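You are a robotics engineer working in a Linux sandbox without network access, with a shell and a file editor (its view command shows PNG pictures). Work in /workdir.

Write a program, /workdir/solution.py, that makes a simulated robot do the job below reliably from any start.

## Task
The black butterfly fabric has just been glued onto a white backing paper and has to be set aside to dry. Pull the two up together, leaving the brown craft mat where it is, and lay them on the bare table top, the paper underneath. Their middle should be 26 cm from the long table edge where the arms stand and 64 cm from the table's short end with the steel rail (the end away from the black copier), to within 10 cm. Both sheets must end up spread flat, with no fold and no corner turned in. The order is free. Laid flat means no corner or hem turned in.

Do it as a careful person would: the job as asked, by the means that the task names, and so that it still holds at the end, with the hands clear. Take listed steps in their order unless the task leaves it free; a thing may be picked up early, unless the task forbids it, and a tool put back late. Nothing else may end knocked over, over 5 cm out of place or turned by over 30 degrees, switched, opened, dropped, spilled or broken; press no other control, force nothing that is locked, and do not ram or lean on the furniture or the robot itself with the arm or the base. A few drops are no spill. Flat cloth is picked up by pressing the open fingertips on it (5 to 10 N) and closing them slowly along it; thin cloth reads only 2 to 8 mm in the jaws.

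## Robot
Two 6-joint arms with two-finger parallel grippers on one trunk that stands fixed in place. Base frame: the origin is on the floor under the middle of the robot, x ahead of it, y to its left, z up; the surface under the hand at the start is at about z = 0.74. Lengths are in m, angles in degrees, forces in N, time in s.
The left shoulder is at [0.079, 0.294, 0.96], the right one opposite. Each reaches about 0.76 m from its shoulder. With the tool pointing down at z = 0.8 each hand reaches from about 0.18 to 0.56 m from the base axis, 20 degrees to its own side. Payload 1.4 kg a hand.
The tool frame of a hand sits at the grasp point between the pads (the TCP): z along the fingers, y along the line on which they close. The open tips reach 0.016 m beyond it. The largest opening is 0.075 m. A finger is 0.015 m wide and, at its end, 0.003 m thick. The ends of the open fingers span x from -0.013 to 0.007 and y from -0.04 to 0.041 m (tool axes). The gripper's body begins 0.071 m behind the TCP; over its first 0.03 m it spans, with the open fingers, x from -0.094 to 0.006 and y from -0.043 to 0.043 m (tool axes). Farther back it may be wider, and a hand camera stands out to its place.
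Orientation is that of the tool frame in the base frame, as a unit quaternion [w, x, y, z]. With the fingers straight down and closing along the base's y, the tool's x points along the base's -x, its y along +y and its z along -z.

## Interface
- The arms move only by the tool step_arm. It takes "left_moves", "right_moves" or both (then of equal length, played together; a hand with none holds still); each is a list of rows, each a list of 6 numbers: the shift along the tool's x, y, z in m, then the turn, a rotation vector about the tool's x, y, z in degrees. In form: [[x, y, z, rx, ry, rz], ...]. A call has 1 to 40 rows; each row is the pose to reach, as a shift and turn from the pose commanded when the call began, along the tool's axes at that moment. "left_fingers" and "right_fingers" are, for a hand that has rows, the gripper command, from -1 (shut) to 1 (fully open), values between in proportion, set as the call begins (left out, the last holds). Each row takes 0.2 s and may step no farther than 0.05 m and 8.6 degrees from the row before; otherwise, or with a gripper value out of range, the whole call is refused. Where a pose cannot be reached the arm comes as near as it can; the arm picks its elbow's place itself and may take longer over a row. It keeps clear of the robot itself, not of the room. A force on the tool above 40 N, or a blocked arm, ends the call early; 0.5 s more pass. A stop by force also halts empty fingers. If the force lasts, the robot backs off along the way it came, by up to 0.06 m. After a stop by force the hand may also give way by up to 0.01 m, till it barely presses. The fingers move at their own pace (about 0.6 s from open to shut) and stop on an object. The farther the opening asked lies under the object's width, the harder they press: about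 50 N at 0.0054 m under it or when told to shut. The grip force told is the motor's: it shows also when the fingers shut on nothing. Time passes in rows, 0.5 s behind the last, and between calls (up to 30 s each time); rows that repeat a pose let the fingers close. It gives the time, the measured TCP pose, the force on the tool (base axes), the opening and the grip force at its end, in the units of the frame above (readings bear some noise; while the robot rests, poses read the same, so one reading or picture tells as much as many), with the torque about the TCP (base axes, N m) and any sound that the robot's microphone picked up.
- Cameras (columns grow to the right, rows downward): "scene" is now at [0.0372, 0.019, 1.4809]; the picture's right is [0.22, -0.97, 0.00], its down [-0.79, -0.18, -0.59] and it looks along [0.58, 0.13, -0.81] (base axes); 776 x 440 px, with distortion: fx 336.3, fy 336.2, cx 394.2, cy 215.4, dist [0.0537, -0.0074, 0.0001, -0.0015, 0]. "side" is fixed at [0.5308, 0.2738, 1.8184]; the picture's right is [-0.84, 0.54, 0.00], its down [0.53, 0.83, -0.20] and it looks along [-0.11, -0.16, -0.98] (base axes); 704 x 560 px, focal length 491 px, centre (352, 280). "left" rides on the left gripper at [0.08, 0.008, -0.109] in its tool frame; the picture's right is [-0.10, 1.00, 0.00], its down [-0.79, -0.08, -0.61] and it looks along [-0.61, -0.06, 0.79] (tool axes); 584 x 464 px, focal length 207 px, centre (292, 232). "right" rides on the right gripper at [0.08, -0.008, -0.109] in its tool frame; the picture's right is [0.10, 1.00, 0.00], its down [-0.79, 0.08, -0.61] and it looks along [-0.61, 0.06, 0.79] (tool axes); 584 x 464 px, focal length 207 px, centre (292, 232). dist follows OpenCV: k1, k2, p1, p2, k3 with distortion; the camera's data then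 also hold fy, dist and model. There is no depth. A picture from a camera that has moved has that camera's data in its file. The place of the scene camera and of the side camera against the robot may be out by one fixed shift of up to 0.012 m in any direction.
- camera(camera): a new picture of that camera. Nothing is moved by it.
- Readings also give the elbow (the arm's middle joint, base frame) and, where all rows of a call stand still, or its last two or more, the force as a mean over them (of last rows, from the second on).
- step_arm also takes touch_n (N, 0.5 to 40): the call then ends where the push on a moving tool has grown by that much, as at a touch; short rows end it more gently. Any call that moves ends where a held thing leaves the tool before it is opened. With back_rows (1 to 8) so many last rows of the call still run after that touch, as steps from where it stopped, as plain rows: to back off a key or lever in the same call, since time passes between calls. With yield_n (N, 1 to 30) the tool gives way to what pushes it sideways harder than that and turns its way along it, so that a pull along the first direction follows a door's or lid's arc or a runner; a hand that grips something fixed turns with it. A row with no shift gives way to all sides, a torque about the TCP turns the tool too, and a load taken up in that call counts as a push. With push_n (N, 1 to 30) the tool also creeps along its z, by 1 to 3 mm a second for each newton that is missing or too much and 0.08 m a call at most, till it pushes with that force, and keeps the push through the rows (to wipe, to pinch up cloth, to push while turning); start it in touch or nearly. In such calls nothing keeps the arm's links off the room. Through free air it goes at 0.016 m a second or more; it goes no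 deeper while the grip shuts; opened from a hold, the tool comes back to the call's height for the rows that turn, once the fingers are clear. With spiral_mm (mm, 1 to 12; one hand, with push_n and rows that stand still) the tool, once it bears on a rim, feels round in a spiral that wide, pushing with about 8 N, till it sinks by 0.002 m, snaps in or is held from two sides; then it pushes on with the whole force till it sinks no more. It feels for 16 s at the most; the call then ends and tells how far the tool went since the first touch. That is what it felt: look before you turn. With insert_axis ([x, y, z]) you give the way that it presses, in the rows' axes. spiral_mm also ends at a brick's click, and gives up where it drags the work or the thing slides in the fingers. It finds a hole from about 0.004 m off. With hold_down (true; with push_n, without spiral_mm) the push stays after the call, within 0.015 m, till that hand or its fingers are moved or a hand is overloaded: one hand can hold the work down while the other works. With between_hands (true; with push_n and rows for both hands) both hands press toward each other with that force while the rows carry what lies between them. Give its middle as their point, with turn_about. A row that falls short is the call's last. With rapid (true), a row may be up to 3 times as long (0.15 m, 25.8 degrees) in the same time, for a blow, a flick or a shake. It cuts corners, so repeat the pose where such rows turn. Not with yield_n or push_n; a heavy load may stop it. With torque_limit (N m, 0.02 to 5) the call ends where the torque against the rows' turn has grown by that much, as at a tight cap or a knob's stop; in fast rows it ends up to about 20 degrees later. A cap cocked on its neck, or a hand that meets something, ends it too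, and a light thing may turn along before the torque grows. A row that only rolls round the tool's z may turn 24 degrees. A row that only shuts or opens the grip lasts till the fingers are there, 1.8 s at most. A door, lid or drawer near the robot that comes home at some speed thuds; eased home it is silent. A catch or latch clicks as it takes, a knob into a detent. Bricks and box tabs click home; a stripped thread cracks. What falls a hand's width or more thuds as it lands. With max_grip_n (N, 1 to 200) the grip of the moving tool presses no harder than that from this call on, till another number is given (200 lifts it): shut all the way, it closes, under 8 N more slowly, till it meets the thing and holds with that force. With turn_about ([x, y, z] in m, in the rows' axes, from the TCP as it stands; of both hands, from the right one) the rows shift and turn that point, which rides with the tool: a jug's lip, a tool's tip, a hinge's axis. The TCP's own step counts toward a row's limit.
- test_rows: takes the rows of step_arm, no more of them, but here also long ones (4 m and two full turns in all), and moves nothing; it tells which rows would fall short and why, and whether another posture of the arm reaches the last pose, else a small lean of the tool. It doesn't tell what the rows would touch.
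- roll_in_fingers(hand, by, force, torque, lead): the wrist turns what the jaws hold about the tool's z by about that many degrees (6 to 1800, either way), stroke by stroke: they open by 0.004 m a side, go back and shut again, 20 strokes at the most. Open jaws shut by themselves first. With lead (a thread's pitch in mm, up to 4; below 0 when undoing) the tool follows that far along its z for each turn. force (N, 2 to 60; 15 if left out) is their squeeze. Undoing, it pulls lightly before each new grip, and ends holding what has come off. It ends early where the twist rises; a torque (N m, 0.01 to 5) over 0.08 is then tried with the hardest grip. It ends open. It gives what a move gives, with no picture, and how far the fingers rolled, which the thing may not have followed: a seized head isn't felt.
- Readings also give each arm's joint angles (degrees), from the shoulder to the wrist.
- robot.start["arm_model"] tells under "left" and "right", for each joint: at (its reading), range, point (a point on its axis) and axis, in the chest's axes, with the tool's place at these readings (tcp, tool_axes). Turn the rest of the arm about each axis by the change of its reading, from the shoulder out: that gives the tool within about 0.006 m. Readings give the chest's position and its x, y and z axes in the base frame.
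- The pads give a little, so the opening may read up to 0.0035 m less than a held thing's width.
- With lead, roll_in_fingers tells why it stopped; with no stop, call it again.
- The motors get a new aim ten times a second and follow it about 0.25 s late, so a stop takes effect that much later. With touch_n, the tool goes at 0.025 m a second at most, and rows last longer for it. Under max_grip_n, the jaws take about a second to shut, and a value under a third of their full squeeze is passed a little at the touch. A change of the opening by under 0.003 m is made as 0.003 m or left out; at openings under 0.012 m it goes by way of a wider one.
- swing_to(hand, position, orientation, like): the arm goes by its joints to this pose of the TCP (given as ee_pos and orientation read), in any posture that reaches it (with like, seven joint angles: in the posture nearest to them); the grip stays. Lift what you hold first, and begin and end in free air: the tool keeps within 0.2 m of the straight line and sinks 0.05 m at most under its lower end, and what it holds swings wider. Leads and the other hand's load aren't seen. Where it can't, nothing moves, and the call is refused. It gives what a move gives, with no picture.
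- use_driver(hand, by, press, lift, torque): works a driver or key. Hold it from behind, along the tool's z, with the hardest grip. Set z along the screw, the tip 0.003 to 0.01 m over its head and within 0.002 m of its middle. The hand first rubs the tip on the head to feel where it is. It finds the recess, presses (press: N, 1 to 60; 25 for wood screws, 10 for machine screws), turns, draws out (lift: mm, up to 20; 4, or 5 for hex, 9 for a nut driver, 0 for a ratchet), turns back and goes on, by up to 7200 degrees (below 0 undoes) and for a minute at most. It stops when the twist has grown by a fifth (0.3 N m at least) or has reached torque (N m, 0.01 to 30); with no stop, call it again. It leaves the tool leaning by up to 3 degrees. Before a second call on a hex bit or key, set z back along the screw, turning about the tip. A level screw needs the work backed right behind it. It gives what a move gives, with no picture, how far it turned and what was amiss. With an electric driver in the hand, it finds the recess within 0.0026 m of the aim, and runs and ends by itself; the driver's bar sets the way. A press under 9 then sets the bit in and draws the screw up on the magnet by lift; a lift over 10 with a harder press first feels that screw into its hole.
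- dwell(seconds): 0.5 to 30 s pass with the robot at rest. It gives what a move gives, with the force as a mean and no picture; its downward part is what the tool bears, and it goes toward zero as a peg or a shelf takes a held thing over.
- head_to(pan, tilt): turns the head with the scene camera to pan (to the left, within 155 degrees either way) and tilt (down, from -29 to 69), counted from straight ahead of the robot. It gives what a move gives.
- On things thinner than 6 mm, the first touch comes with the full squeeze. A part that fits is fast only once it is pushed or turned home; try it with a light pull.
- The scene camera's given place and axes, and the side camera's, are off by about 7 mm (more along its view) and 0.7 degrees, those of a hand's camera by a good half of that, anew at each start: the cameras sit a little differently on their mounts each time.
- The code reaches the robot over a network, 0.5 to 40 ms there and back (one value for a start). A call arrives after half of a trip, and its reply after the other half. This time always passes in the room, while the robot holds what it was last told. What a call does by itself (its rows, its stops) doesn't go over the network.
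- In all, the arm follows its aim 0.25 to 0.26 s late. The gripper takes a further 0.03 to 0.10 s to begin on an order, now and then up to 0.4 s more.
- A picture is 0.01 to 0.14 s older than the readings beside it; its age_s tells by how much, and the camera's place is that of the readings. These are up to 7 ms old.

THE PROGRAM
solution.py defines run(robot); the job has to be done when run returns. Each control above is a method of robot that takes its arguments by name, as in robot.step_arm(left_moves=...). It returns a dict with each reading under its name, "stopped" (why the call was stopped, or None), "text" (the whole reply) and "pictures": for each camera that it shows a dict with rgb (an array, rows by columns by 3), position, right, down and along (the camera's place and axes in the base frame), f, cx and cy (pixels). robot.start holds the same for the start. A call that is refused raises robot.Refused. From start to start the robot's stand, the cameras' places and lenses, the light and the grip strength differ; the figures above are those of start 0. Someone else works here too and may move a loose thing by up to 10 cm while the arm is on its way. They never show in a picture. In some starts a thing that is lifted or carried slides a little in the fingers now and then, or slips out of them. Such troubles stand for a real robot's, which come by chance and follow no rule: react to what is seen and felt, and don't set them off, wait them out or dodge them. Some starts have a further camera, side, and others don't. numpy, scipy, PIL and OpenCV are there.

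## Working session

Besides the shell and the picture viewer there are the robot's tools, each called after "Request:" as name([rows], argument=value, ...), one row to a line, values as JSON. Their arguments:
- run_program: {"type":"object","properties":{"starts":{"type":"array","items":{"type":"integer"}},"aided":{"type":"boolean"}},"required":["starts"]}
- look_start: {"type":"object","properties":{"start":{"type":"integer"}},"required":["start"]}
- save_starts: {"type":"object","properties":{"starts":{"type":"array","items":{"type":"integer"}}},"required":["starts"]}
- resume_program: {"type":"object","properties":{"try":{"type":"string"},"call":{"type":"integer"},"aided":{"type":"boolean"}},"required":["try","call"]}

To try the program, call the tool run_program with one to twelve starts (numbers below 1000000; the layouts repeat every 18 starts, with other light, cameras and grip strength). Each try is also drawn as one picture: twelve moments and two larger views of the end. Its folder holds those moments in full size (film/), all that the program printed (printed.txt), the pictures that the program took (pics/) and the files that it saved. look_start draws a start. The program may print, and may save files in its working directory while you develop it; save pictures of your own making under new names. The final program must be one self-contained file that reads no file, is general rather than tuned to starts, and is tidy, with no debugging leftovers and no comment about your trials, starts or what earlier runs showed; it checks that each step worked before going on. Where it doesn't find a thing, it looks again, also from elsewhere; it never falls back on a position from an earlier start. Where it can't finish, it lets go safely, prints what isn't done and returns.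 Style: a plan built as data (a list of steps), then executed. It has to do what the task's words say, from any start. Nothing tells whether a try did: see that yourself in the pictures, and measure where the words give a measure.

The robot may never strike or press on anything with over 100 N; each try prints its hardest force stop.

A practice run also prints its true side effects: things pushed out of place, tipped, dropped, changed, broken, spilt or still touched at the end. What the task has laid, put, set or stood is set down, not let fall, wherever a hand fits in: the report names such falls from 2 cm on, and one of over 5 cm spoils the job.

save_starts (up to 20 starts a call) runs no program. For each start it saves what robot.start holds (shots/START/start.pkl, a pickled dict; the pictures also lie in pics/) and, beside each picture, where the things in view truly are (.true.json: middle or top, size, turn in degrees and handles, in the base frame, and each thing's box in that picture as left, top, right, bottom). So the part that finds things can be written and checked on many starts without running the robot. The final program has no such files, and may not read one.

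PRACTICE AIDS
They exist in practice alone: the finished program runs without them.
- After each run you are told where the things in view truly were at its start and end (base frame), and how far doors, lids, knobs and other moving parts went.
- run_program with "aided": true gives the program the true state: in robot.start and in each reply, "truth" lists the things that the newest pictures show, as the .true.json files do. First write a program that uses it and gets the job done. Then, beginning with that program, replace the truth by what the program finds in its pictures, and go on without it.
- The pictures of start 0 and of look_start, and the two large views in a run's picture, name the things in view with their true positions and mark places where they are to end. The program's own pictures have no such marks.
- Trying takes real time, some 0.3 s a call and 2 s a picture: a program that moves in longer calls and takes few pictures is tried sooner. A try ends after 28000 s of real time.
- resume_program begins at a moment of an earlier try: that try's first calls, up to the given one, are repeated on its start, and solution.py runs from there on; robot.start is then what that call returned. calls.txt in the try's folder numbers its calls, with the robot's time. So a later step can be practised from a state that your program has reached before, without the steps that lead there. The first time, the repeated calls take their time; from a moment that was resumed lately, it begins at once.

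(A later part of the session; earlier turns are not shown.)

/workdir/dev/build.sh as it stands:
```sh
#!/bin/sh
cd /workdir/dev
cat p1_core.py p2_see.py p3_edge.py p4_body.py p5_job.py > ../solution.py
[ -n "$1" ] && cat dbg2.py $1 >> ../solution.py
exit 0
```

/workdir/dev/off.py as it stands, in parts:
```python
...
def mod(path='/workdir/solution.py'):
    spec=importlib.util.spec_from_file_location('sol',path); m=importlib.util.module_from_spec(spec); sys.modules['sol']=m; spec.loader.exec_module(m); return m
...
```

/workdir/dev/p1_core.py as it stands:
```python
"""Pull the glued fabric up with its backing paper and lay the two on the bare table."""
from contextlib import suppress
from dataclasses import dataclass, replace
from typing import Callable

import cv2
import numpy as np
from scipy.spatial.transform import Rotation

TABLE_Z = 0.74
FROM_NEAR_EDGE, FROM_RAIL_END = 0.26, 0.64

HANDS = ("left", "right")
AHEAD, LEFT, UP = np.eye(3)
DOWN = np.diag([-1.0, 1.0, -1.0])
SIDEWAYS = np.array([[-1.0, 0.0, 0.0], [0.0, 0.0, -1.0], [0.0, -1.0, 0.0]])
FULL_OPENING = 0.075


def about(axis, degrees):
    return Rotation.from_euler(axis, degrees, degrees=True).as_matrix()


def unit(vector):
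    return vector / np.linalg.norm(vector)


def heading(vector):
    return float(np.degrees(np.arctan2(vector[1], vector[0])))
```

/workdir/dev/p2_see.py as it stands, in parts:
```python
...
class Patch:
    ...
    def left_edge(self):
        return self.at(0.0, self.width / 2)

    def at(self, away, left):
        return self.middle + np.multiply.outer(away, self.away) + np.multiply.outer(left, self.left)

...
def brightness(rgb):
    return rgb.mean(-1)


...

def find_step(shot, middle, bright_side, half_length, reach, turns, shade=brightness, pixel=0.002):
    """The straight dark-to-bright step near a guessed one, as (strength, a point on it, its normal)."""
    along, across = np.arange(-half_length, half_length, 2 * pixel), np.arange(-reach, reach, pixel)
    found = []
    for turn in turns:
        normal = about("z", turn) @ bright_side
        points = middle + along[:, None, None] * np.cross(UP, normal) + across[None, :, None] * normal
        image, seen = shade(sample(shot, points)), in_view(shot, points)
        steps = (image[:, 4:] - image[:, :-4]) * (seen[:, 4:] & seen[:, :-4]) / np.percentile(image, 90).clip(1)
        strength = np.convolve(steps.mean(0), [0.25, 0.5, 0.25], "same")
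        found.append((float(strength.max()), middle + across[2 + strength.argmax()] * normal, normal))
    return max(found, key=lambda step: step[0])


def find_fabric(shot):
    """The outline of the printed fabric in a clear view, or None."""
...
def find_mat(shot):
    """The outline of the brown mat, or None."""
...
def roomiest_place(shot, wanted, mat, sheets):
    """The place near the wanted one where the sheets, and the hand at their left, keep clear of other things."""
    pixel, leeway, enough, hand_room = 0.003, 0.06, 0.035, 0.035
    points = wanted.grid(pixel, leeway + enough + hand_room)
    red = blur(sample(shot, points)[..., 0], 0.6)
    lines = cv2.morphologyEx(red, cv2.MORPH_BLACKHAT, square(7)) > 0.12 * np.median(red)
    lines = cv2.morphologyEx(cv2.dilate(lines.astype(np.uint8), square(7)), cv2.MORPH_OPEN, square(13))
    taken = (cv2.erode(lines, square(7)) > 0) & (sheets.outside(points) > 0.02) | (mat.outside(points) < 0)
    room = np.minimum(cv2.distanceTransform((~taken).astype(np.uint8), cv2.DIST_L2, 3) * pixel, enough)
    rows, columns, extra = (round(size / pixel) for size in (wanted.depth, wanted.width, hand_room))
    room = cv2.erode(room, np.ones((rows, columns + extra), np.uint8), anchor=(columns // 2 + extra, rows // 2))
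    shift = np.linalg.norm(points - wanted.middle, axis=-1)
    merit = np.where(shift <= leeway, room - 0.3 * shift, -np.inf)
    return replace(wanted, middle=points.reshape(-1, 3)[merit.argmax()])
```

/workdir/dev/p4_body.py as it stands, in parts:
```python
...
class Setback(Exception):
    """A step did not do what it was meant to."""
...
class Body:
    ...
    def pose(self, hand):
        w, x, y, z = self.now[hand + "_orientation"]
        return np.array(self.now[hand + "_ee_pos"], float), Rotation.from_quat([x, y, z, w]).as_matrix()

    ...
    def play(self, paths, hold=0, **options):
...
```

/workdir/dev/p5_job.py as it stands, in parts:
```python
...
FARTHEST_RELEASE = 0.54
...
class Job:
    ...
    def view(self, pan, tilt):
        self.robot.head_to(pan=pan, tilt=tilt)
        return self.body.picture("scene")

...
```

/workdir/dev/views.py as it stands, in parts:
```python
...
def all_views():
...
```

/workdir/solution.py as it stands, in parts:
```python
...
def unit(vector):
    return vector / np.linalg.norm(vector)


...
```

```bash
cd /workdir; cat dev/p3_edge.py dev/p4_body.py
```

```text
# ---------------------------------------------------------------- seeing the edge from the left hand

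def paleness(rgb):
    """High on white and on the table, low on black and on strong colours."""
    return np.log(rgb.min(-1) + 10.0)


def find_edge(shot, middle, along):
    """The sheets' straight left edge near a guessed one, as (contrast, a point on it, its direction)."""
    lengthwise, across = np.arange(-0.07, 0.08, 0.002), np.arange(-0.04, 0.04, 0.0005)
    found = []
    for turn in np.arange(-20.0, 20.1, 0.5):
        way = about("z", turn) @ along
        out = np.cross(UP, way)
        pale = paleness(sample(shot, middle + lengthwise[:, None, None] * way + across[None, :, None] * out))
        pale = cv2.morphologyEx(pale, cv2.MORPH_OPEN, np.ones((3, 9)))
        step = np.convolve(np.clip(pale[:, 6:] - pale[:, :-6], -0.5, 1.0).mean(0), np.ones(5) / 5, "same")
        found.append((float(step.max()), middle + across[3 + step.argmax()] * out, way))
    return max(found, key=lambda line: line[0])


def best_path(score, max_jump=3, bend_cost=0.02):
    """One column for each row, changing smoothly, with the highest total score."""
    jumps = np.arange(-max_jump, max_jump + 1)
    total, back = score[0], []
    for row in score[1:]:
        padded = np.pad(total, max_jump, constant_values=-np.inf)
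        options = np.array([padded[max_jump + j:len(padded) - max_jump + j] - bend_cost * j * j for j in jumps])
        back.append(jumps[options.argmax(0)])
        total = options.max(0) + row
    path = [int(total.argmax())]
    for jump in back[::-1]:
        path.append(path[-1] + jump[path[-1]])
    return np.array(path[::-1])


def find_hump(shot, middle, along):
    """Trace the paper's white edge over the line on which it lay flat: the place under the crest, and its height."""
    lengthwise, heights = np.arange(-0.06, 0.075, 0.001), np.arange(-0.008, 0.026, 0.0005)
    pale = blur(paleness(sample(shot, middle + lengthwise[:, None, None] * along + heights[None, :, None] * UP)), 0.7)
    above, below = np.roll(pale, -4, 1), np.roll(pale, 4, 1)
    score = np.clip(pale - above, 0, 0.8) + 2 * np.clip(pale - np.maximum(above, below), 0, 0.4)
    outlines = np.clip(pale[:, :-3] - pale[:, 3:] - 0.45, 0, 0.4)
    score -= 0.8 * np.pad(outlines.cumsum(1), ((0, 0), (5, 0)))[:, :-2]
    score[:, :4] = score[:, -4:] = -1
    trace = np.convolve(np.pad(heights[best_path(score)], 4, "edge"), np.ones(9) / 9, "valid")
    floor = np.percentile(trace, 15)
    rise = trace - floor
    peak = np.argmax(rise * np.exp(-(lengthwise / 0.08) ** 2))
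    stretch = np.cumsum(rise < 0.6 * rise[peak])
    ray = middle + lengthwise[stretch == stretch[peak]].mean() * along + floor * UP - shot["position"]
    return shot["position"] + ray * (middle[2] - shot["position"][2]) / ray[2], float(rise[peak])


def find_lens_error(shot, pose, width):
    """How far the left camera sits from its given place, in tool axes, judged by where it sees the lower fingertip."""
    y, z = width / 2 + np.arange(-0.012, 0.014, 0.0005), np.arange(0.03, -0.012, -0.0005)
    plane = np.stack(np.broadcast_arrays(toe(width)[0], y[None, :], z[:, None]), -1)
    grey = brightness(sample(shot, pose[0] + plane @ pose[1].T))
    dark = grey < 0.5 * (np.percentile(grey, 5) + np.median(grey[:, y > width / 2]))
    labels = cv2.connectedComponents(dark.astype(np.uint8))[1]
    at_root = labels[-1, dark[-1] & (y > width / 2 - 0.003)]
    if len(at_root) == 0:
        return np.zeros(3)
    rows, columns = np.nonzero(labels == np.bincount(at_root).argmax())
    error = np.array([0.0, width / 2 + 0.0012 - y[columns[rows <= rows.min() + 3]].mean(), 0.016 - z[rows.min()]])
    return error if np.linalg.norm(error) < 0.012 else np.zeros(3)


# ---------------------------------------------------------------- moving the hands

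class Setback(Exception):
    """A step did not do what it was meant to."""


def opening(width):
    return float(np.clip(2 * width / FULL_OPENING - 1, -1, 1))


def offset(start, goal):
    """A pose, given as (position, axes), as shift and turn in the tool axes of another."""
    turn = Rotation.from_matrix(start[1].T @ goal[1]).as_rotvec(degrees=True)
    return np.r_[start[1].T @ (goal[0] - start[0]), turn]


def shifted(pose, shift):
    return pose[0] + shift, pose[1]


def rows_needed(start, goal, stride):
    step = offset(start, goal)
    return int(np.ceil(max(1, np.linalg.norm(step[:3]) / stride, np.linalg.norm(step[3:]) / 7.5)))


def between(start, goal, count):
    turn = Rotation.from_matrix(start[1].T @ goal[1]).as_rotvec()
    return [(start[0] + share * (goal[0] - start[0]), start[1] @ Rotation.from_rotvec(share * turn).as_matrix())
            for share in np.arange(1, count + 1) / count]


def pointing(hand, point, least_tilt=0.0):
    """Fingers down at a point, leaning outward as far as the reach calls for."""
    radius = (point - ARM_BASES[hand])[:2]
    tilt = np.clip((np.linalg.norm(radius) - 0.46) / 0.0036, least_tilt, 42)
    return about("z", heading(radius)) @ about("y", -tilt) @ DOWN


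def scooping(yaw, pitch):
    """The left hand pointing right, forward by yaw and down by pitch, one finger over the other."""
    return about("z", yaw) @ about("x", pitch) @ SIDEWAYS


def holding(yaw, slope):
    """The left hand with its pads in the plane of sheets that are turned by yaw and slope down to the right."""
    return about("z", yaw) @ about("x", slope) @ about("z", SKEW) @ SIDEWAYS


def toe(width):
    """The corner of the left hand's lower fingertip that its camera sees, in its tool frame."""
    return np.array([0.006, width / 2 + 0.003, 0.016])


class Body:
    """The robot, moved by poses in the base frame. The arms are springs: an aim beyond a surface presses on it."""

    def __init__(self, robot):
        self.robot = robot
        self.now = dict(robot.start)
        self.aim = {hand: self.pose(hand) for hand in HANDS}

    def pose(self, hand):
        w, x, y, z = self.now[hand + "_orientation"]
        return np.array(self.now[hand + "_ee_pos"], float), Rotation.from_quat([x, y, z, w]).as_matrix()

    def width(self, hand):
        return self.now[hand + "_grip_width"]

    def toe(self):
        position, axes = self.pose("left")
        return position + axes @ toe(self.width("left"))

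    def play(self, paths, hold=0, **options):
        for first in range(0, max(map(len, paths.values())), 32):
            part = {hand: path[first:first + 32] for hand, path in paths.items()}
            for hand, path in part.items():
                options[hand + "_moves"] = [offset(self.aim[hand], pose).tolist() for pose in path + path[-1:] * hold]
            try:
                self.now.update(self.robot.step_arm(**options))
            except self.robot.Refused as refusal:
                raise Setback(f"a move was refused ({refusal})") from refusal
            for hand, path in part.items():
                self.aim[hand] = self.pose(hand) if self.now["stopped"] else path[-1]
            if self.now["stopped"]:
                raise Setback(f"a move was stopped ({self.now['stopped']})")

    def command(self, goals, stride=0.04, **options):
        """Take the aims of the hands straight to these poses."""
        count = max(rows_needed(self.aim[hand], goal, stride) for hand, goal in goals.items())
        self.play({hand: between(self.aim[hand], goal, count) for hand, goal in goals.items()}, **options)

    def move(self, goals, **options):
        """Take free hands to these poses, making up for what they trail their aims by."""
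        self.aim.update({hand: self.pose(hand) for hand in goals})
        self.command(goals, **options)

    def follow(self, hand, poses, stride=0.04, **options):
        path = [self.pose(hand)]
        self.aim[hand] = path[0]
        for pose in poses:
            path += between(path[-1], pose, rows_needed(path[-1], pose, stride))
        self.play({hand: path[1:]}, **options)

    def set_fingers(self, hand, width, hold=2):
        self.command({hand: self.aim[hand]}, hold=hold, **{hand + "_fingers": opening(width)})

    def unload(self, hands):
        """Stop pressing, without sliding."""
        self.command({hand: self.pose(hand) for hand in hands}, stride=0.02)

    def picture(self, camera):
        shot = self.robot.camera(camera=camera)["pictures"][camera]
        return {**shot, "position": np.array(shot["position"], float)}
```

```bash
cd /workdir; cat dev/p5_job.py; cat dev/v16.py dev/v17.py
```

```text
# ---------------------------------------------------------------- the job

WORK_AREA = Patch(np.array([0.55, 0.05, TABLE_Z]), AHEAD, 0.8, 1.4)
WORK_VIEWS = [(0, 58), (-15, 54), (15, 54), (0, 66)]
END_VIEWS = [(30, 50), (45, 42), (15, 46)]
ARM_BASES = {"left": np.array([0.06, 0.3, 0.0]), "right": np.array([0.06, -0.3, 0.0])}
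PARKED = {"left": (np.array([0.13, 0.55, 1.0]), about("z", 30) @ DOWN), "right": (np.array([0.2, -0.5, 1.0]), DOWN)}

SKEW, SCOOP_PITCH, SCOOP_OPENING = 20.0, 30.0, 0.04
SQUEEZE, BITE = 0.009, 0.015
FARTHEST_RELEASE = 0.54
# The gripped edge on its way up or down: its height, the sheets' slope there, and the part of its way across.
# The top is under the sheets' width, so that the free edge always trails and cannot tuck under.
DRAPE = [(0.05, 41, 0.0), (0.12, 53, 0.15), (0.2, 60, 0.4), (0.25, 60, 0.7), (0.27, 60, 1.0)]
LIFTING_TRIES, PASSES = 4, 7


class Job:
    def __init__(self, robot):
        self.robot, self.body = robot, Body(robot)
        self.shot = self.pattern = self.sheets = self.mat = self.first_mat = self.spot = self.goal = None
        self.level = self.lens_error = self.crest = self.edge_way = self.grip_offset = None
        self.lifting = self.gripping = self.lifted = False
        self.lifting_tries = 0

    # -- looking

    def view(self, pan, tilt):
        self.robot.head_to(pan=pan, tilt=tilt)
        return self.body.picture("scene")

    def park(self):
        self.body.move(PARKED, stride=0.048)

    def find_spot(self, near, away):
        """The place that the task names, measured from the table's near edge and its end on the left."""
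        left = np.cross(UP, away)
        for view in END_VIEWS:
            sharpness, end, _ = find_step(self.view(*view), near + 0.4 * away + 0.6 * left, -left, 0.35, 0.35, [0])
            if sharpness > 0.1:
                return near + FROM_NEAR_EDGE * away + ((end - near) @ left - FROM_RAIL_END) * left
        raise Setback("the table's end is not to be seen")

    def survey(self):
        self.park()
        for view in WORK_VIEWS:
            shot = self.view(*view)
            sheets = self.pattern.locate(shot) if self.pattern else find_fabric(shot)
            mat = find_mat(shot)
            sharpness, near, away = find_step(shot, np.array([0.3, 0.3, TABLE_Z]), AHEAD, 0.3, 0.2,
                                              np.arange(-15, 15.1, 0.5))
            if sheets and mat and sharpness > 0.15:
                break
        else:
            raise Setback("the fabric, the mat or the table's edge is not to be seen")
        self.spot = self.find_spot(near, away)
        self.robot.head_to(pan=view[0], tilt=view[1])
        self.shot, self.sheets, self.mat, self.first_mat = shot, sheets, mat, self.first_mat or mat
        self.pattern = self.pattern or Print(shot, sheets)
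        self.goal = roomiest_place(shot, replace(sheets, middle=self.spot, away=away), mat, sheets)
        room_for_hand = (self.goal.left_edge - sheets.left_edge) @ self.goal.left > 0.15
        self.lifting = room_for_hand and self.lifting_tries < LIFTING_TRIES

    def find_sheets(self):
        """Find the sheets anew, and tell how far they are from where they were last seen."""
        self.shot = self.body.picture("scene")
        found = self.pattern.locate(self.shot)
        if found is None:
            raise Setback("the fabric is not to be seen")
        moved, self.sheets = np.linalg.norm(found.left_edge - self.sheets.left_edge), found
        return moved

    def confirm_sheets(self):
        if self.find_sheets() > 0.012:
            raise Setback("the sheets have been moved")

    # -- sliding

    def mat_hold(self, shift):
        """A free place on the mat, best just right of the sheets, that they don't pass over."""
        points = self.mat.grid(0.004).reshape(-1, 3)
        room = np.min([-self.mat.outside(points), np.full(len(points), 0.03)]
                      + [self.sheets.outside(points - share * shift) for share in (0, 0.5, 1)], 0)
        best = self.sheets.at(0.0, -self.sheets.width / 2 - 0.035)
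        return points[np.argmax(room - 0.03 * np.linalg.norm(points - best, axis=1))]

    def slide(self, shift):
        """Draw the sheets along under the shut left fingertips; where these bear on the mat, the right ones hold it."""
        body, sheets, way = self.body, self.sheets, unit(shift)
        lead = min((sheets.depth / 2 - 0.04) / max(abs(way @ sheets.away), 1e-3),
                   (sheets.width / 2 - 0.037) / max(abs(way @ sheets.left), 1e-3))
        points = {"left": sheets.middle + lead * way}
        if self.mat.outside(points["left"]) < 0.02:
            points["right"] = self.mat_hold(shift)
        poses = {hand: (point, pointing(hand, point, 18 if hand == "left" else 0)) for hand, point in points.items()}
        body.move({hand: shifted(pose, 0.07 * UP) for hand, pose in poses.items()}, stride=0.048,
                  **{hand + "_fingers": -1 for hand in poses})
        self.confirm_sheets()
        body.move({hand: shifted(pose, 0.027 * UP) for hand, pose in poses.items()})
        pressing = {"left": 0.006 * unit((ARM_BASES["left"] - points["left"]) * [1, 1, 0]) - 0.028 * UP,
                    "right": -0.045 * UP}
        body.command({hand: shifted(body.aim[hand], pressing[hand]) for hand in poses}, stride=0.012, hold=1)
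        body.command({"left": shifted(body.aim["left"], shift + 0.012 * way)}, stride=0.015, hold=1)
        body.unload(poses)
        body.command({hand: shifted(body.aim[hand], 0.06 * UP) for hand in poses})

    def way_to_go(self):
        """What the sheets lack, as (away, left), of lying along the table's near edge with their left edge so far
        off the mat that fingertips pressing there don't bear on it."""
        sheets = self.sheets
        return ((self.spot - sheets.middle) @ self.goal.away - FROM_NEAR_EDGE + sheets.depth / 2,
                max(0.0, 0.1 - (sheets.left_edge - self.mat.left_edge) @ self.mat.left))

    def bring_edge_out(self):
        away, left = self.way_to_go()
        if abs(away) > 0.035 or left > 0.02:
            self.slide((away - 0.008) * self.goal.away + left * self.goal.left)
            self.find_sheets()
            away, left = self.way_to_go()
        if abs(away) > 0.045 or left > 0.025:
            raise Setback("the sheets did not come far enough")

    # -- taking hold

    def scoop(self, point):
        axes = scooping(heading(self.sheets.away) + SKEW, SCOOP_PITCH)
        return point - axes @ toe(SCOOP_OPENING), axes

    def at_edge(self, height):
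        """The left hand's lower finger beside the edge and the open right fingers over the fabric, at a height."""
        sheets = self.sheets
        axes = about("z", heading(sheets.away)) @ about("x", 30) @ about("z", 90) @ DOWN
        return {"left": self.scoop(sheets.left_edge + 0.05 * sheets.left + height * UP),
                "right": (sheets.left_edge - 0.05 * sheets.left + (height + 0.015) * UP, axes)}

    def go_to_edge(self):
        body = self.body
        self.lifting_tries += 1
        body.move({"left": shifted(self.at_edge(0.085)["left"], [-0.02, 0.04, 0.0]),
                   "right": (self.sheets.middle + [-0.02, -0.15, 0.13], about("z", 45) @ DOWN)},
                  left_fingers=opening(SCOOP_OPENING), right_fingers=1, stride=0.048)
        body.move(self.at_edge(0.045), stride=0.048)
        self.confirm_sheets()
        self.lens_error = find_lens_error(body.picture("left"), body.pose("left"), body.width("left"))
        body.move(self.at_edge(0.016), hold=1)

    def rest_finger_on_table(self):
        body = self.body
        body.command({"left": self.at_edge(-0.006)["left"]}, stride=0.012, hold=1)
        for _ in range(6):
            if body.pose("left")[0][2] - body.aim["left"][0][2] > 0.008:
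                body.command({"left": shifted(body.pose("left"), -0.003 * UP)})
                self.level = body.toe()[2]
                return
            body.command({"left": shifted(body.aim["left"], -0.005 * UP)}, hold=1)
        raise Setback("the left finger does not meet the table")

    def press_on_fabric(self):
        # The arm gives outward under load; aiming inward as well keeps the fingertips in their place.
        body, deeper = self.body, np.array([-0.22, -0.38, -1.0])
        body.command({"right": shifted(body.aim["right"], 0.048 * deeper - 0.012 * UP)}, stride=0.012, hold=2)
        for _ in range(3):
            if body.now["right_ft_force"][2] < 11.5:
                body.command({"right": shifted(body.aim["right"], 0.008 * deeper)}, hold=2)
        if body.now["right_ft_force"][2] < 6:
            raise Setback("the right fingertips don't bear on the fabric")
        self.even_out_fingertips()

    def even_out_fingertips(self):
        """Roll the right hand until both of its fingertips bear alike."""
        body, gain, last = self.body, 5.0, 0.0
        for _ in range(7):
            axis = unit(np.cross(UP, body.pose("right")[1][:, 1]))
            torque = float(np.dot(body.now["right_ft_torque"], axis))
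            if abs(torque) < 0.07:
                return
            gain, last = gain * (0.6 if torque * last < 0 else 1), torque
            roll = Rotation.from_rotvec(axis * gain * np.clip(torque, -0.4, 0.4), degrees=True).as_matrix()
            body.command({"right": (body.aim["right"][0], roll @ body.aim["right"][1])}, hold=2)

    def hand_view(self):
        shot = self.body.picture("left")
        return {**shot, "position": shot["position"] + self.body.pose("left")[1] @ self.lens_error}

    def raise_hump(self):
        """Shut the pressing fingers by a little, so that the sheets arch between them without a crease."""
        body, sheets = self.body, self.sheets
        guess = sheets.at((body.pose("right")[0] - sheets.middle) @ sheets.away, sheets.width / 2 + 0.01)
        contrast, edge, self.edge_way = find_edge(self.hand_view(), np.r_[guess[:2], self.level], sheets.away)
        if contrast < 0.25:
            raise Setback("the left hand does not see the edge")
        for squeeze, enough in ((SQUEEZE, 0.0085), (SQUEEZE + 0.0035, 0.007)):
            body.set_fingers("right", FULL_OPENING - squeeze)
            self.crest, height = find_hump(self.hand_view(), edge, self.edge_way)
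            if height >= enough:
                return
        raise Setback("the edge did not arch")

    def toe_offset(self):
        """Where the lower fingertip is against the middle of the hump's mouth: (along the edge, into the mouth)."""
        tip = self.body.toe() + 0.008 * self.sheets.away - self.crest
        return tip @ self.sheets.away, -tip @ self.sheets.left

    def toe_to(self, depth):
        point = self.crest - 0.008 * self.sheets.away - depth * self.sheets.left
        self.body.move({"left": self.scoop(point)}, stride=0.008, hold=1)

    def slip_finger_under(self):
        self.toe_to(-0.022)
        for depth in (-0.015, -0.009):
            self.toe_to(depth)
            crest, height = find_hump(self.hand_view(), self.crest, self.edge_way)
            if height > 0.005 and np.linalg.norm(crest - self.crest) < 0.025:
                self.crest = crest
        for _ in range(5):
            self.toe_to(-0.005)
            if abs(self.toe_offset()[0]) < 0.003:
                break
        for depth in (0.004, BITE, BITE, BITE):
            if self.toe_offset()[1] < BITE - 0.003:
                self.toe_to(depth)
        if self.toe_offset()[1] < BITE / 2:
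            raise Setback("the finger did not get under the edge")

    def check_hold(self, complaint):
        if self.body.width("left") < 0.0006:
            raise Setback(complaint)

    def grip_edge(self):
        body, sheets = self.body, self.sheets
        body.unload(["right"])
        body.command({"right": shifted(body.aim["right"], 0.05 * UP - 0.02 * sheets.left)}, stride=0.03)
        body.move({"right": (sheets.middle + [-0.12, -0.2, 0.2], about("z", 45) @ DOWN)}, stride=0.048)
        self.grip_offset = np.clip((body.pose("left")[0] - sheets.middle) @ sheets.away - 0.005, -0.03, 0.03)
        self.gripping = True
        body.set_fingers("left", 0.0, hold=4)
        self.check_hold("the fingers shut on nothing")

    # -- moving the sheets

    def release_point(self):
        point = self.goal.at(self.grip_offset, self.goal.width / 2 - 0.018)
        return np.array([min(point[0], FARTHEST_RELEASE), point[1]])

    def drape(self, low, yaw):
        """The left hand's poses from over a point where the sheets lie up to the top of its way."""
        high = self.release_point() - 0.26 * self.goal.left[:2]
        return [(np.r_[low + part * (high - low), self.level + height], holding(yaw, slope))
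                for height, slope, part in DRAPE]

    def pull_up(self):
        self.body.follow("left", self.drape(self.body.pose("left")[0][:2], heading(self.sheets.away)), stride=0.03)
        self.lifted = True
        self.check_hold("the sheets have slipped")

    def lay_down(self):
        height = self.body.pose("left")[0][2]
        path = self.drape(self.release_point(), heading(self.goal.away))
        self.body.follow("left", [pose for pose in path[:0:-1] if pose[0][2] < height - 0.005] + path[:1],
                         stride=0.03, hold=1)
        self.check_hold("the sheets have slipped")

    def let_go(self):
        """Open a little, lower the edge on the lower finger, and draw that out with the hand steep."""
        body, gap = self.body, 0.018
        self.gripping = False
        body.set_fingers("left", gap)
        under = np.r_[body.toe()[:2], self.level]
        for shift, pitch, stride in (([-0.004, 0.010, 0.008], 46, 0.012), ([-0.025, 0.036, 0.018], 60, 0.012),
                                     ([-0.06, 0.045, 0.10], 60, 0.04)):
            axes = scooping(35, pitch)
            body.move({"left": (under + shift - axes @ toe(gap), axes)}, stride=stride)

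    # -- finishing

    def correction(self):
        """The shift that the sheets still need to be at their place and off the mat, or None."""
        self.park()
        self.find_sheets()
        self.mat = find_mat(self.shot)
        if self.mat is None:
            raise Setback("the mat is not to be seen")
        sheets, error = self.sheets, self.goal.middle - self.sheets.middle
        if abs(error @ self.goal.left) > 0.035 or np.linalg.norm(self.spot - sheets.middle) > 0.07:
            return error
        overlap = self.overlap_with_mat()
        return (overlap + 0.015) * self.goal.left if overlap > 0 else None

    def overlap_with_mat(self):
        sheets, paper_margin = self.sheets, 0.008
        right_edge = sheets.at(np.linspace(-0.5, 0.5, 33) * sheets.depth, -sheets.width / 2 - paper_margin)
        return -self.mat.outside(right_edge).min()

    def put_right(self):
        for slides_left in (3, 2, 1, 0):
            shift = self.correction()
            if shift is None or not slides_left:
                return
            self.slide(shift)

    def report(self):
        distance = np.linalg.norm(self.spot - self.sheets.middle)
        faults = [text for failed, text in (
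            (not self.lifted, "the sheets were only slid, not pulled up"),
            (distance > 0.09, "the sheets are not at their place"),
            (self.overlap_with_mat() > 0.005, "the sheets still reach onto the mat"),
            (self.pattern.corner_match(self.shot, self.sheets) < 0.6, "a corner does not seem to lie flat"),
            (np.linalg.norm(self.mat.middle - self.first_mat.middle) > 0.04, "the mat is not where it was"),
        ) if failed]
        print(f"Not done: {'; '.join(faults)}." if faults else f"Done, {100 * distance:.0f} cm from the spot.")

    def draw_back(self):
        body = self.body
        body.unload(HANDS)
        body.move({"left": shifted(body.pose("left"), [-0.01, 0.025, 0.012]),
                   "right": shifted(body.pose("right"), 0.03 * UP)}, stride=0.015)

    def rise(self):
        poses = {hand: self.body.pose(hand) for hand in HANDS}
        self.body.move({hand: shifted(pose, max(0.0, 0.88 - pose[0][2]) * UP) for hand, pose in poses.items()})

    def back_off(self):
        """Take both hands out of the way. Sheets held by their very rim read as nothing, so shut fingers are always
        lowered and opened first."""
        if not self.gripping:
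            moves = [self.draw_back]
        elif self.body.pose("left")[0][2] > self.level + 0.06:
            moves = [self.lay_down, self.let_go]
        else:
            moves = [self.let_go]
        for move in moves + [self.rise, self.park]:
            with suppress(Setback):
                move()


@dataclass
class Step:
    what: str
    action: Callable
    part_of_lifting: bool = False


PLAN = [
    Step("look over the table", Job.survey),
    Step("draw the sheets' left edge out onto the bare table", Job.bring_edge_out, True),
    Step("bring both hands to that edge", Job.go_to_edge, True),
    Step("rest the left hand's lower finger beside it", Job.rest_finger_on_table, True),
    Step("press the right fingertips on the fabric", Job.press_on_fabric, True),
    Step("arch the edge", Job.raise_hump, True),
    Step("slip the finger under both sheets", Job.slip_finger_under, True),
    Step("grip them", Job.grip_edge, True),
    Step("pull them up", Job.pull_up, True),
    Step("lay them down", Job.lay_down, True),
    Step("let go", Job.let_go, True),
    Step("put their place right", Job.put_right),
    Step("check the result", Job.report),
]


def run(robot):
    job = Job(robot)
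    for _ in range(PASSES):
        try:
            for step in PLAN:
                if job.lifting or not step.part_of_lifting:
                    step.action(job)
            return
        except Setback as why:
            print(f"Could not {step.what}: {why}.")
            job.back_off()
    print("Not done: the sheets are not known to lie at their place.")
def setup(k,robot):
    AFTER.update(slip_finger_under=['left'],grip_edge=['left'],pull_up=['scene'],lay_down=['scene'])
    say('start',k)
def once(name,fault):
    f=getattr(Job,name); done=[]
    def g(self,*a,**k):
        if done: return f(self,*a,**k)
        done.append(1); say('FAULT',name); return fault(self,f)
    g.__name__=name; setattr(Job,name,g)
def drop(j):
    j.body.set_fingers('left',0.015,hold=5); j.body.set_fingers('left',0.0,hold=4); j.body.picture('scene','dropped')
def setup(k,robot):
    global LIFTING_TRIES
    AFTER.update(slip_finger_under=['left'],pull_up=['scene'],lay_down=['scene'],back_off=['scene'])
    say('start',k)
    if k==3: once('slip_finger_under',lambda j,f:j.toe_to(-0.02))
    if k==4:
        def a(j,f): f(j); drop(j); j.check_hold('the sheets slipped out')
        once('pull_up',a)
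    if k==5:
        def a(j,f):
            j.body.follow('left',j.drape(j.body.pose('left')[0][:2],heading(j.sheets.away))[:2],stride=0.03); drop(j); f(j)
        once('pull_up',a)
    if k==6: LIFTING_TRIES=0
    if k==8:
        def a(j,f):
            g=j.goal; j.goal=replace(g,middle=g.middle-[0.02,0.07,0]); f(j); j.goal=g
        once('lay_down',a)
    if k==9:
        def a(j,f): f(j); raise Setback('injected')
        once('raise_hump',a)
    if k==13:
        def a(j,f):
            f(j); j.slide(np.array([0.08,0.02,0])); j.pattern=None; j.body.picture('scene','preslid'); f(j)
        once('survey',a)
```

```bash
cd /workdir; cat dev/t_end2.py; cat dev/off.py | head -60; cat dev/views.py; cat dev/k9.py; cat dev/lev.py; ls runs 2>/dev/null | tail -5; ls
```

```text
import sys,cv2,numpy as np
from off import mod; from views import all_views
m=mod('/workdir/dev/sol_A.py')
def wide(rgb): return cv2.morphologyEx(m.brightness(rgb),cv2.MORPH_OPEN,np.ones((1,15),np.uint8))
for n,a,b,t in all_views():
    _,near,away=m.find_step(a,np.array([0.3,0.3,.74]),m.AHEAD,0.3,0.2,np.arange(-15,15.1,0.5)); left=np.cross(m.UP,away)
    o=n
    for shot in (b,a):
        s,end,nm=m.find_step(shot,near+0.4*away+0.6*left,-left,0.35,0.35,np.arange(-4,4.1,0.5),wide)
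        # runner-up: outside and inside
        s2=m.find_step(shot,end+0.17*left,-left,0.35,0.15,np.arange(-4,4.1,1),wide)[0]; s3=m.find_step(shot,end-0.17*left,-left,0.35,0.15,np.arange(-4,4.1,1),wide)[0]
        spot=near+.26*away+((end-near)@left-.64)*left
        o+=f" {s:.2f}/{s2:.2f}/{s3:.2f} {((spot-t)[1]*1000):+.0f}"
    print(o,end=' | ')
"""Offline: rebuild the job's state from a try's pictures."""
import sys,json,glob,cv2,numpy as np,importlib.util
def mod(path='/workdir/solution.py'):
    spec=importlib.util.spec_from_file_location('sol',path); m=importlib.util.module_from_spec(spec); sys.modules['sol']=m; spec.loader.exec_module(m); return m
def load(f):
    c=json.load(open(f[:-4]+'.json')); c=dict(c); c['rgb']=cv2.imread(f)[...,::-1].copy(); c['position']=np.array(c['position']); return c
if __name__=='__main__':
    m=mod('/workdir/dev/sol_A.py')
    for d in sys.argv[1:]:
        fs=sorted(glob.glob(f'/workdir/runs/{d}/pics/*_scene.png'))[1:]
        a,b=load(fs[0]),load(fs[1])
        sheets=m.find_fabric(a); mat=m.find_mat(a)
        _,near,away=m.find_step(a,np.array([0.3,0.3,.74]),m.AHEAD,0.3,0.2,np.arange(-15,15.1,0.5))
        left=np.cross(m.UP,away); _,end,_=m.find_step(b,near+0.4*away+0.6*left,-left,0.35,0.35,[0])
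        spot=near+.26*away+((end-near)@left-.64)*left
        goal=m.roomiest_place(a,m.replace(sheets,middle=spot,away=away),mat,sheets)
        P=m.Print(a,sheets); s2=P.locate(load(fs[4])); s3=P.locate(load(fs[-1]))
        f=lambda p:[p.middle.round(4).tolist(),round(m.heading(p.away),2),round(p.depth,3),round(p.width,3)]
        print(d,'goal',f(goal),'sheets',f(s2),'end',f(s3),round(P.corner_match(load(fs[-1]),s3),2))
import glob,json,re,os,numpy as np
from off import load
def all_views():
    out=[]
    for d in sorted(glob.glob('/workdir/runs/0*_start*')):
        run,k=re.search(r'(\d+)_start(\d+)',d).groups(); k=int(k)
        if int(run)<15 or run in('018','019'): continue
        fs=sorted(glob.glob(d+'/pics/*_scene.png'))[1:3]
        if len(fs)<2: continue
        a,b=load(fs[0]),load(fs[1])
        off=[(0,0),(0.05,-0.05),(0.05,0)][k%3]
        out.append((f'{run}_{k}',a,b,np.array([0.51+off[0],0.26+off[1],0.74])))
    seen=set(); return [v for v in out if not (v[0][4:] in seen or seen.add(v[0][4:]))]
import numpy as np,kin
from off import mod
m=mod('/workdir/dev/sol_A.py')
D=[(0.27, 60, 1.0),(0.25, 60, 0.7),(0.2, 60, 0.4),(0.12, 53, 0.15),(0.05, 41, 0.0)]
for x in (0.52,0.54,0.56):
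  row=[]
  for y in (0.36,0.41,0.44,0.47,0.50):
    q=None; w=0; el=180
    P=[(np.array([x,y-0.26*p,0.747+h]),m.holding(0,s)) for h,s,p in D]
    P+=[(np.array([x,y-0.005,0.747])+sh-m.scooping(35,pi)@m.toe(0.018),m.scooping(35,pi)) for sh,pi in (([-0.004,0.010,0.008],46),([-0.025,0.036,0.018],60),([-0.06,0.045,0.10],60))]
    bad=[]
    for i,(p,R) in enumerate(P):
        q,e=kin.ik('left',p,R,q); el=min(el,q[2])
        if e>0.05: bad.append(i)
    row.append((y,bad,round(el)))
  print(x,row)
import glob,re,sys,numpy as np
for d in sorted(sum((glob.glob(f'/workdir/runs/{r}_start*') for r in sys.argv[1:]),[])):
    seq=[]
    for l in open(d+'/log.txt'):
        if l.startswith(('press_on','raise_hump')) and ' R p=' in l:
            g=lambda k:np.array(eval(re.search(k+r'=(\[[^\]]*\])',l).group(1)))
            seq.append((l[0],g(' p'),g('aim-p'),g(' z'),g('F'),g('M')))
        elif 'T x' in l and 'raise_hump' in l and seq and seq[-1][0]=='r':
            top=round((float(l.split('top')[1].split()[0])-.74)*1000)
            if seq[0][0]=='p':
                print(d[-12:].split('/')[-1],' '.join(f"{'|' if k=='r' else ''}{M[1]:+.2f}/{np.degrees(z[0]):+.0f}/{(p[2]-seq[0][1][2])*1000:+.1f}" for k,p,a,z,F,M in seq),'F',seq[-2][4][2],'=> top',top)
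            seq=[]
        elif l.startswith('SETBACK'): seq=[]
021_start202
021_start203
021_start204
021_start5
021_start9
dev
pics
runs
shots
solution.py
start0
```

```bash
cd /workdir; python dev/lev.py 020 021; python dev/k9.py 2>/dev/null || (cd dev; python k9.py)
```

```text
020_start13 +0.39/+1/+0.0 -0.14/+1/-0.1 -0.01/+1/+0.0 |+0.21/+1/-0.2 F 11.3 => top 14
020_start3 +0.70/+0/+0.0 +0.18/-0/-0.6 +0.07/-1/-0.2 -0.03/-1/-0.1 |+0.16/-1/-0.3 F 12.7 => top 13
020_start3 +0.66/-1/+0.0 +0.20/-1/+0.0 +0.10/-1/-0.2 -0.02/-1/+0.0 |+0.07/-1/-0.1 F 12.5 => top 12
020_start4 +0.30/+1/+0.0 -0.01/+1/+0.0 |+0.30/+1/-0.2 F 15.0 => top 12
020_start5 +0.41/+3/+0.0 +0.42/+3/-0.4 +0.32/+3/-1.4 +0.34/+1/-2.0 -0.07/+1/-2.0 |+0.17/+1/-1.8 F 11.0 => top 12
020_start8 +0.53/+3/+0.0 +0.10/+3/-0.1 +0.04/+3/+0.1 |+0.29/+3/+0.1 F 13.7 => top 11
020_start9 +0.29/+3/+0.0 -0.01/+3/-0.2 |+0.10/+3/-0.2 F 12.0 => top 12
020_start9 +0.31/+4/+0.0 +0.35/+3/-0.9 -0.02/+3/-0.7 |+0.25/+3/-0.6 F 11.7 => top 13
021_start11 +0.21/+6/+0.0 -0.22/+5/-0.2 -0.15/+5/-0.2 +0.14/+5/-0.2 +0.13/+5/-0.2 -0.11/+5/-0.2 -0.10/+5/-0.3 -0.05/+5/-0.3 |+0.27/+6/-0.2 F 12.4 => top 11
021_start200 +0.53/+2/+0.0 +0.37/+2/-0.7 -0.02/+1/-1.0 |+0.12/+1/-1.3 F 12.0 => top 15
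021_start201 +0.71/+2/+0.0 +0.20/+2/-0.4 +0.13/+1/-0.1 -0.01/+1/-0.2 |+0.34/+2/-0.3 F 13.5 => top 11
021_start202 +0.28/+1/+0.0 -0.09/+1/-0.1 -0.07/+1/-0.1 |+0.29/+1/+0.1 F 13.0 => top 14
021_start203 +0.39/+2/+0.0 +0.43/+3/-0.6 +0.30/+2/-1.1 +0.23/+1/-1.8 +0.18/+0/-2.3 -0.17/-1/-2.0 -0.12/-1/-1.9 -0.01/-0/-1.9 |+0.10/-0/-1.9 F 11.5 => top 13
021_start204 +0.31/+3/+0.0 +0.33/+3/-0.1 +0.18/+3/-0.5 +0.24/+2/-1.0 +0.20/+1/-1.3 +0.21/+1/-1.6 +0.17/-0/-1.9 +0.15/-1/-2.3 +0.17/-2/-2.6 |+0.21/-2/-2.9 F 9.9 => top 0
021_start204 +0.25/+6/+0.0 +0.31/+6/-0.2 +0.20/+5/-0.8 +0.21/+5/-1.0 +0.19/+3/-1.4 +0.19/+2/-1.7 +0.19/+2/-1.9 +0.19/+1/-2.1 +0.11/+1/-2.3 |+0.14/-1/-2.4 F 10.6 => top 0
021_start204 +0.18/+8/+0.0 +0.21/+9/-0.4 +0.29/+9/-1.0 +0.30/+10/-1.4 +0.24/+9/-1.8 +0.27/+7/-2.2 +0.24/+6/-2.9 +0.24/+5/-3.4 +0.22/+4/-3.8 +0.19/+3/-4.2 +0.10/+2/-4.2 |+0.00/+2/-4.2 F 11.2 => top 11
021_start5 +0.40/+1/+0.0 +0.41/+1/-0.4 +0.37/+1/-0.8 +0.05/-1/-1.6 |+0.17/-1/-1.5 F 11.4 => top 10
021_start9 +0.23/+4/+0.0 +0.00/+4/-0.2 |+0.11/+4/-0.1 F 11.4 => top 11
021_start9 +0.24/+5/+0.0 +0.38/+5/-0.5 -0.19/+5/-0.8 +0.11/+5/-0.8 +0.10/+5/-0.8 +0.08/+5/-0.8 -0.05/+5/-0.7 |+0.14/+5/-0.5 F 11.6 => top 13
0.52 [(0.36, [], 54), (0.41, [], 51), (0.44, [], 33), (0.47, [4, 5, 6], 2), (0.5, [4, 5, 6, 7], 14)]
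0.54 [(0.36, [], 41), (0.41, [], 37), (0.44, [4, 5, 6], 2), (0.47, [4, 5, 6], 14), (0.5, [3, 4, 5, 6, 7], 14)]
0.56 [(0.36, [0], 14), (0.41, [4, 5, 6], 2), (0.44, [4, 6], 7), (0.47, [3, 4, 5, 6, 7], 14), (0.5, [0, 1, 2, 3, 4, 5, 6, 7], 14)]
```

```bash
cd /workdir/dev; cp p2_see.py p2_see.bak; cp p4_body.py p4_body.bak; cp p5_job.py p5_job.bak
python - <<'E'
import re
def sub(f,a,b):
    s=open(f).read(); assert s.count(a)==1,(f,a,s.count(a)); open(f,'w').write(s.replace(a,b))
sub('p2_see.py','''def find_step(shot,''','''def darkest_across(rgb):
    """Brightness without narrow bright stripes, such as a steel rail."""
    return cv2.morphologyEx(brightness(rgb), cv2.MORPH_OPEN, np.ones((1, 15), np.uint8))


def find_step(shot,''')
sub('p2_see.py','''    room = np.minimum(cv2.distanceTransform((~taken).astype(np.uint8), cv2.DIST_L2, 3) * pixel, enough)
''','''    outside, inside = (cv2.distanceTransform(mask.astype(np.uint8), cv2.DIST_L2, 3) for mask in (~taken, taken))
    room = np.minimum((outside - inside) * pixel, enough)
''')
sub('p5_job.py','''            sharpness, end, _ = find_step(self.view(*view), near + 0.4 * away + 0.6 * left, -left, 0.35, 0.35, [0])
            if sharpness > 0.1:
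''','''            sharpness, end, _ = find_step(self.view(*view), near + 0.4 * away + 0.6 * left, -left, 0.35, 0.35,
                                          np.arange(-4, 4.1, 0.5), darkest_across)
            if sharpness > 0.17:
''')
sub('p5_job.py','''        for _ in range(7):
            axis = unit(''','''        for _ in range(11):
            axis = unit(''')
sub('p5_job.py','''            gain, last = gain * (0.6 if torque * last < 0 else 1), torque
            roll = Rotation.from_rotvec(axis * gain * np.clip(torque, -0.4, 0.4), degrees=True).as_matrix()
''','''            if torque * last < 0:
                gain = 0.6 * min(gain, 5.0)
            elif 0 < abs(last) < 1.4 * abs(torque):
                gain *= 1.6
            last = torque
            roll = Rotation.from_rotvec(axis * np.clip(gain * torque, -2.0, 2.0), degrees=True).as_matrix()
''')
sub('p4_body.py','''        self.play({hand: path[1:]}, **options)

''','''        self.play({hand: path[1:]}, **options)
        if np.linalg.norm(self.pose(hand)[0] - path[-1][0]) > 0.04:
            raise Setback(f"the {hand} hand fell short of its way")

''')
sub('p5_job.py','''FARTHEST_RELEASE = 0.54
''','''# How far ahead the left hand can lay an edge down and let it go, as the y and the x of two points on that limit.
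RELEASE_LIMIT = ([0.41, 0.47], [0.54, 0.495])
''')
sub('p5_job.py','''        point = self.goal.at(self.grip_offset, self.goal.width / 2 - 0.018)
        return np.array([min(point[0], FARTHEST_RELEASE), point[1]])
''','''        x, y, _ = self.goal.at(self.grip_offset, self.goal.width / 2 - 0.018)
        return np.array([min(x, np.interp(y, *RELEASE_LIMIT)) - self.reach_spared, y])
''')
sub('p5_job.py','''        self.lifting_tries = 0
''','''        self.lifting_tries, self.reach_spared = 0, 0.0
''')
sub('p5_job.py','''            moves = [self.lay_down, self.let_go]
''','''            moves, self.reach_spared = [self.lay_down, self.let_go], 0.025
''')
E
./build.sh; cat > t_goal.py <<'E'
import sys,cv2,numpy as np
from off import mod; from views import all_views
m=mod('/workdir/solution.py')
for n,a,b,t in all_views():
    sheets=m.find_fabric(a); mat=m.find_mat(a)
    _,near,away=m.find_step(a,np.array([0.3,0.3,.74]),m.AHEAD,0.3,0.2,np.arange(-15,15.1,0.5)); left=np.cross(m.UP,away)
    s,end,nm=m.find_step(b,near+0.4*away+0.6*left,-left,0.35,0.35,np.arange(-4,4.1,0.5),m.darkest_across)
    spot=near+.26*away+((end-near)@left-.64)*left
    g=m.roomiest_place(a,m.replace(sheets,middle=spot,away=away),mat,sheets)
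    print(n,f'{s:.2f} spot',((spot-t)[:2]*1000).round(),'goal',((g.middle-t)[:2]*1000).round(),'rel y',round(g.left_edge[1]-0.018,3))
E
python t_goal.py
```

```text
015_0 0.29 spot [-6.  2.] goal [-5.  1.] rel y 0.412
015_1 0.37 spot [12. 22.] goal [12. -5.] rel y 0.363
015_2 0.25 spot [4. 8.] goal [ 4. -1.] rel y 0.409
015_3 0.28 spot [10. 26.] goal [11.  7.] rel y 0.421
015_4 0.24 spot [7. 6.] goal [7. 0.] rel y 0.359
015_5 0.34 spot [ 4. 14.] goal [5. 5.] rel y 0.418
015_7 0.35 spot [  5. -10.] goal [  4. -24.] rel y 0.339
015_8 0.35 spot [-4.  4.] goal [-4.  2.] rel y 0.412
016_10 0.34 spot [11.  0.] goal [  9. -13.] rel y 0.348
016_11 0.25 spot [ 2. 24.] goal [2. 7.] rel y 0.42
016_15 0.23 spot [-6. 12.] goal [-6. 10.] rel y 0.423
017_100 0.36 spot [-11. -12.] goal [-12. -10.] rel y 0.35
017_101 0.32 spot [ 8. 10.] goal [ 8. -6.] rel y 0.409
017_102 0.28 spot [ 4. -8.] goal [  4. -15.] rel y 0.399
017_103 0.26 spot [ 3. 28.] goal [ 1. 15.] rel y 0.376
017_104 0.29 spot [12.  2.] goal [ 11. -15.] rel y 0.398
017_105 0.26 spot [4. 2.] goal [ 4. -6.] rel y 0.406
017_106 0.27 spot [5. 0.] goal [ 5. -7.] rel y 0.354
017_107 0.27 spot [2. 0.] goal [ 3. -6.] rel y 0.406
020_13 0.25 spot [ 1. 11.] goal [1. 9.] rel y 0.37
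020_6 0.32 spot [-2. 10.] goal [-1.  5.] rel y 0.417
020_9 0.28 spot [16. 10.] goal [15. -2.] rel y 0.407
021_200 0.30 spot [  6. -12.] goal [  4. -18.] rel y 0.392
021_201 0.24 spot [24. 46.] goal [25.  9.] rel y 0.421
021_202 0.29 spot [19. 25.] goal [17. -6.] rel y 0.358
021_203 0.32 spot [-8. -8.] goal [-7. -8.] rel y 0.404
021_204 0.31 spot [-10.   2.] goal [-11.   3.] rel y 0.414
```

```bash
cd /workdir; dev/build.sh v16.py; python dev/fake2.py 0 1 2 2>&1 | tail -12; awk 'length>120{print FILENAME": "FNR}' dev/p*.py
```

```text
Could not draw the sheets' left edge out onto the bare table: the sheets did not come far enough.
Could not draw the sheets' left edge out onto the bare table: the sheets did not come far enough.
Could not draw the sheets' left edge out onto the bare table: the sheets did not come far enough.
Could not draw the sheets' left edge out onto the bare table: the sheets did not come far enough.
Could not draw the sheets' left edge out onto the bare table: the sheets did not come far enough.
Could not draw the sheets' left edge out onto the bare table: the sheets did not come far enough.
Could not draw the sheets' left edge out onto the bare table: the sheets did not come far enough.
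Not done: the sheets are not known to lie at their place.
1 time 111.3
Could not draw the sheets' left edge out onto the bare table: the sheets did not come far enough.
Done, 4 cm from the spot.
2 time 64.7
```

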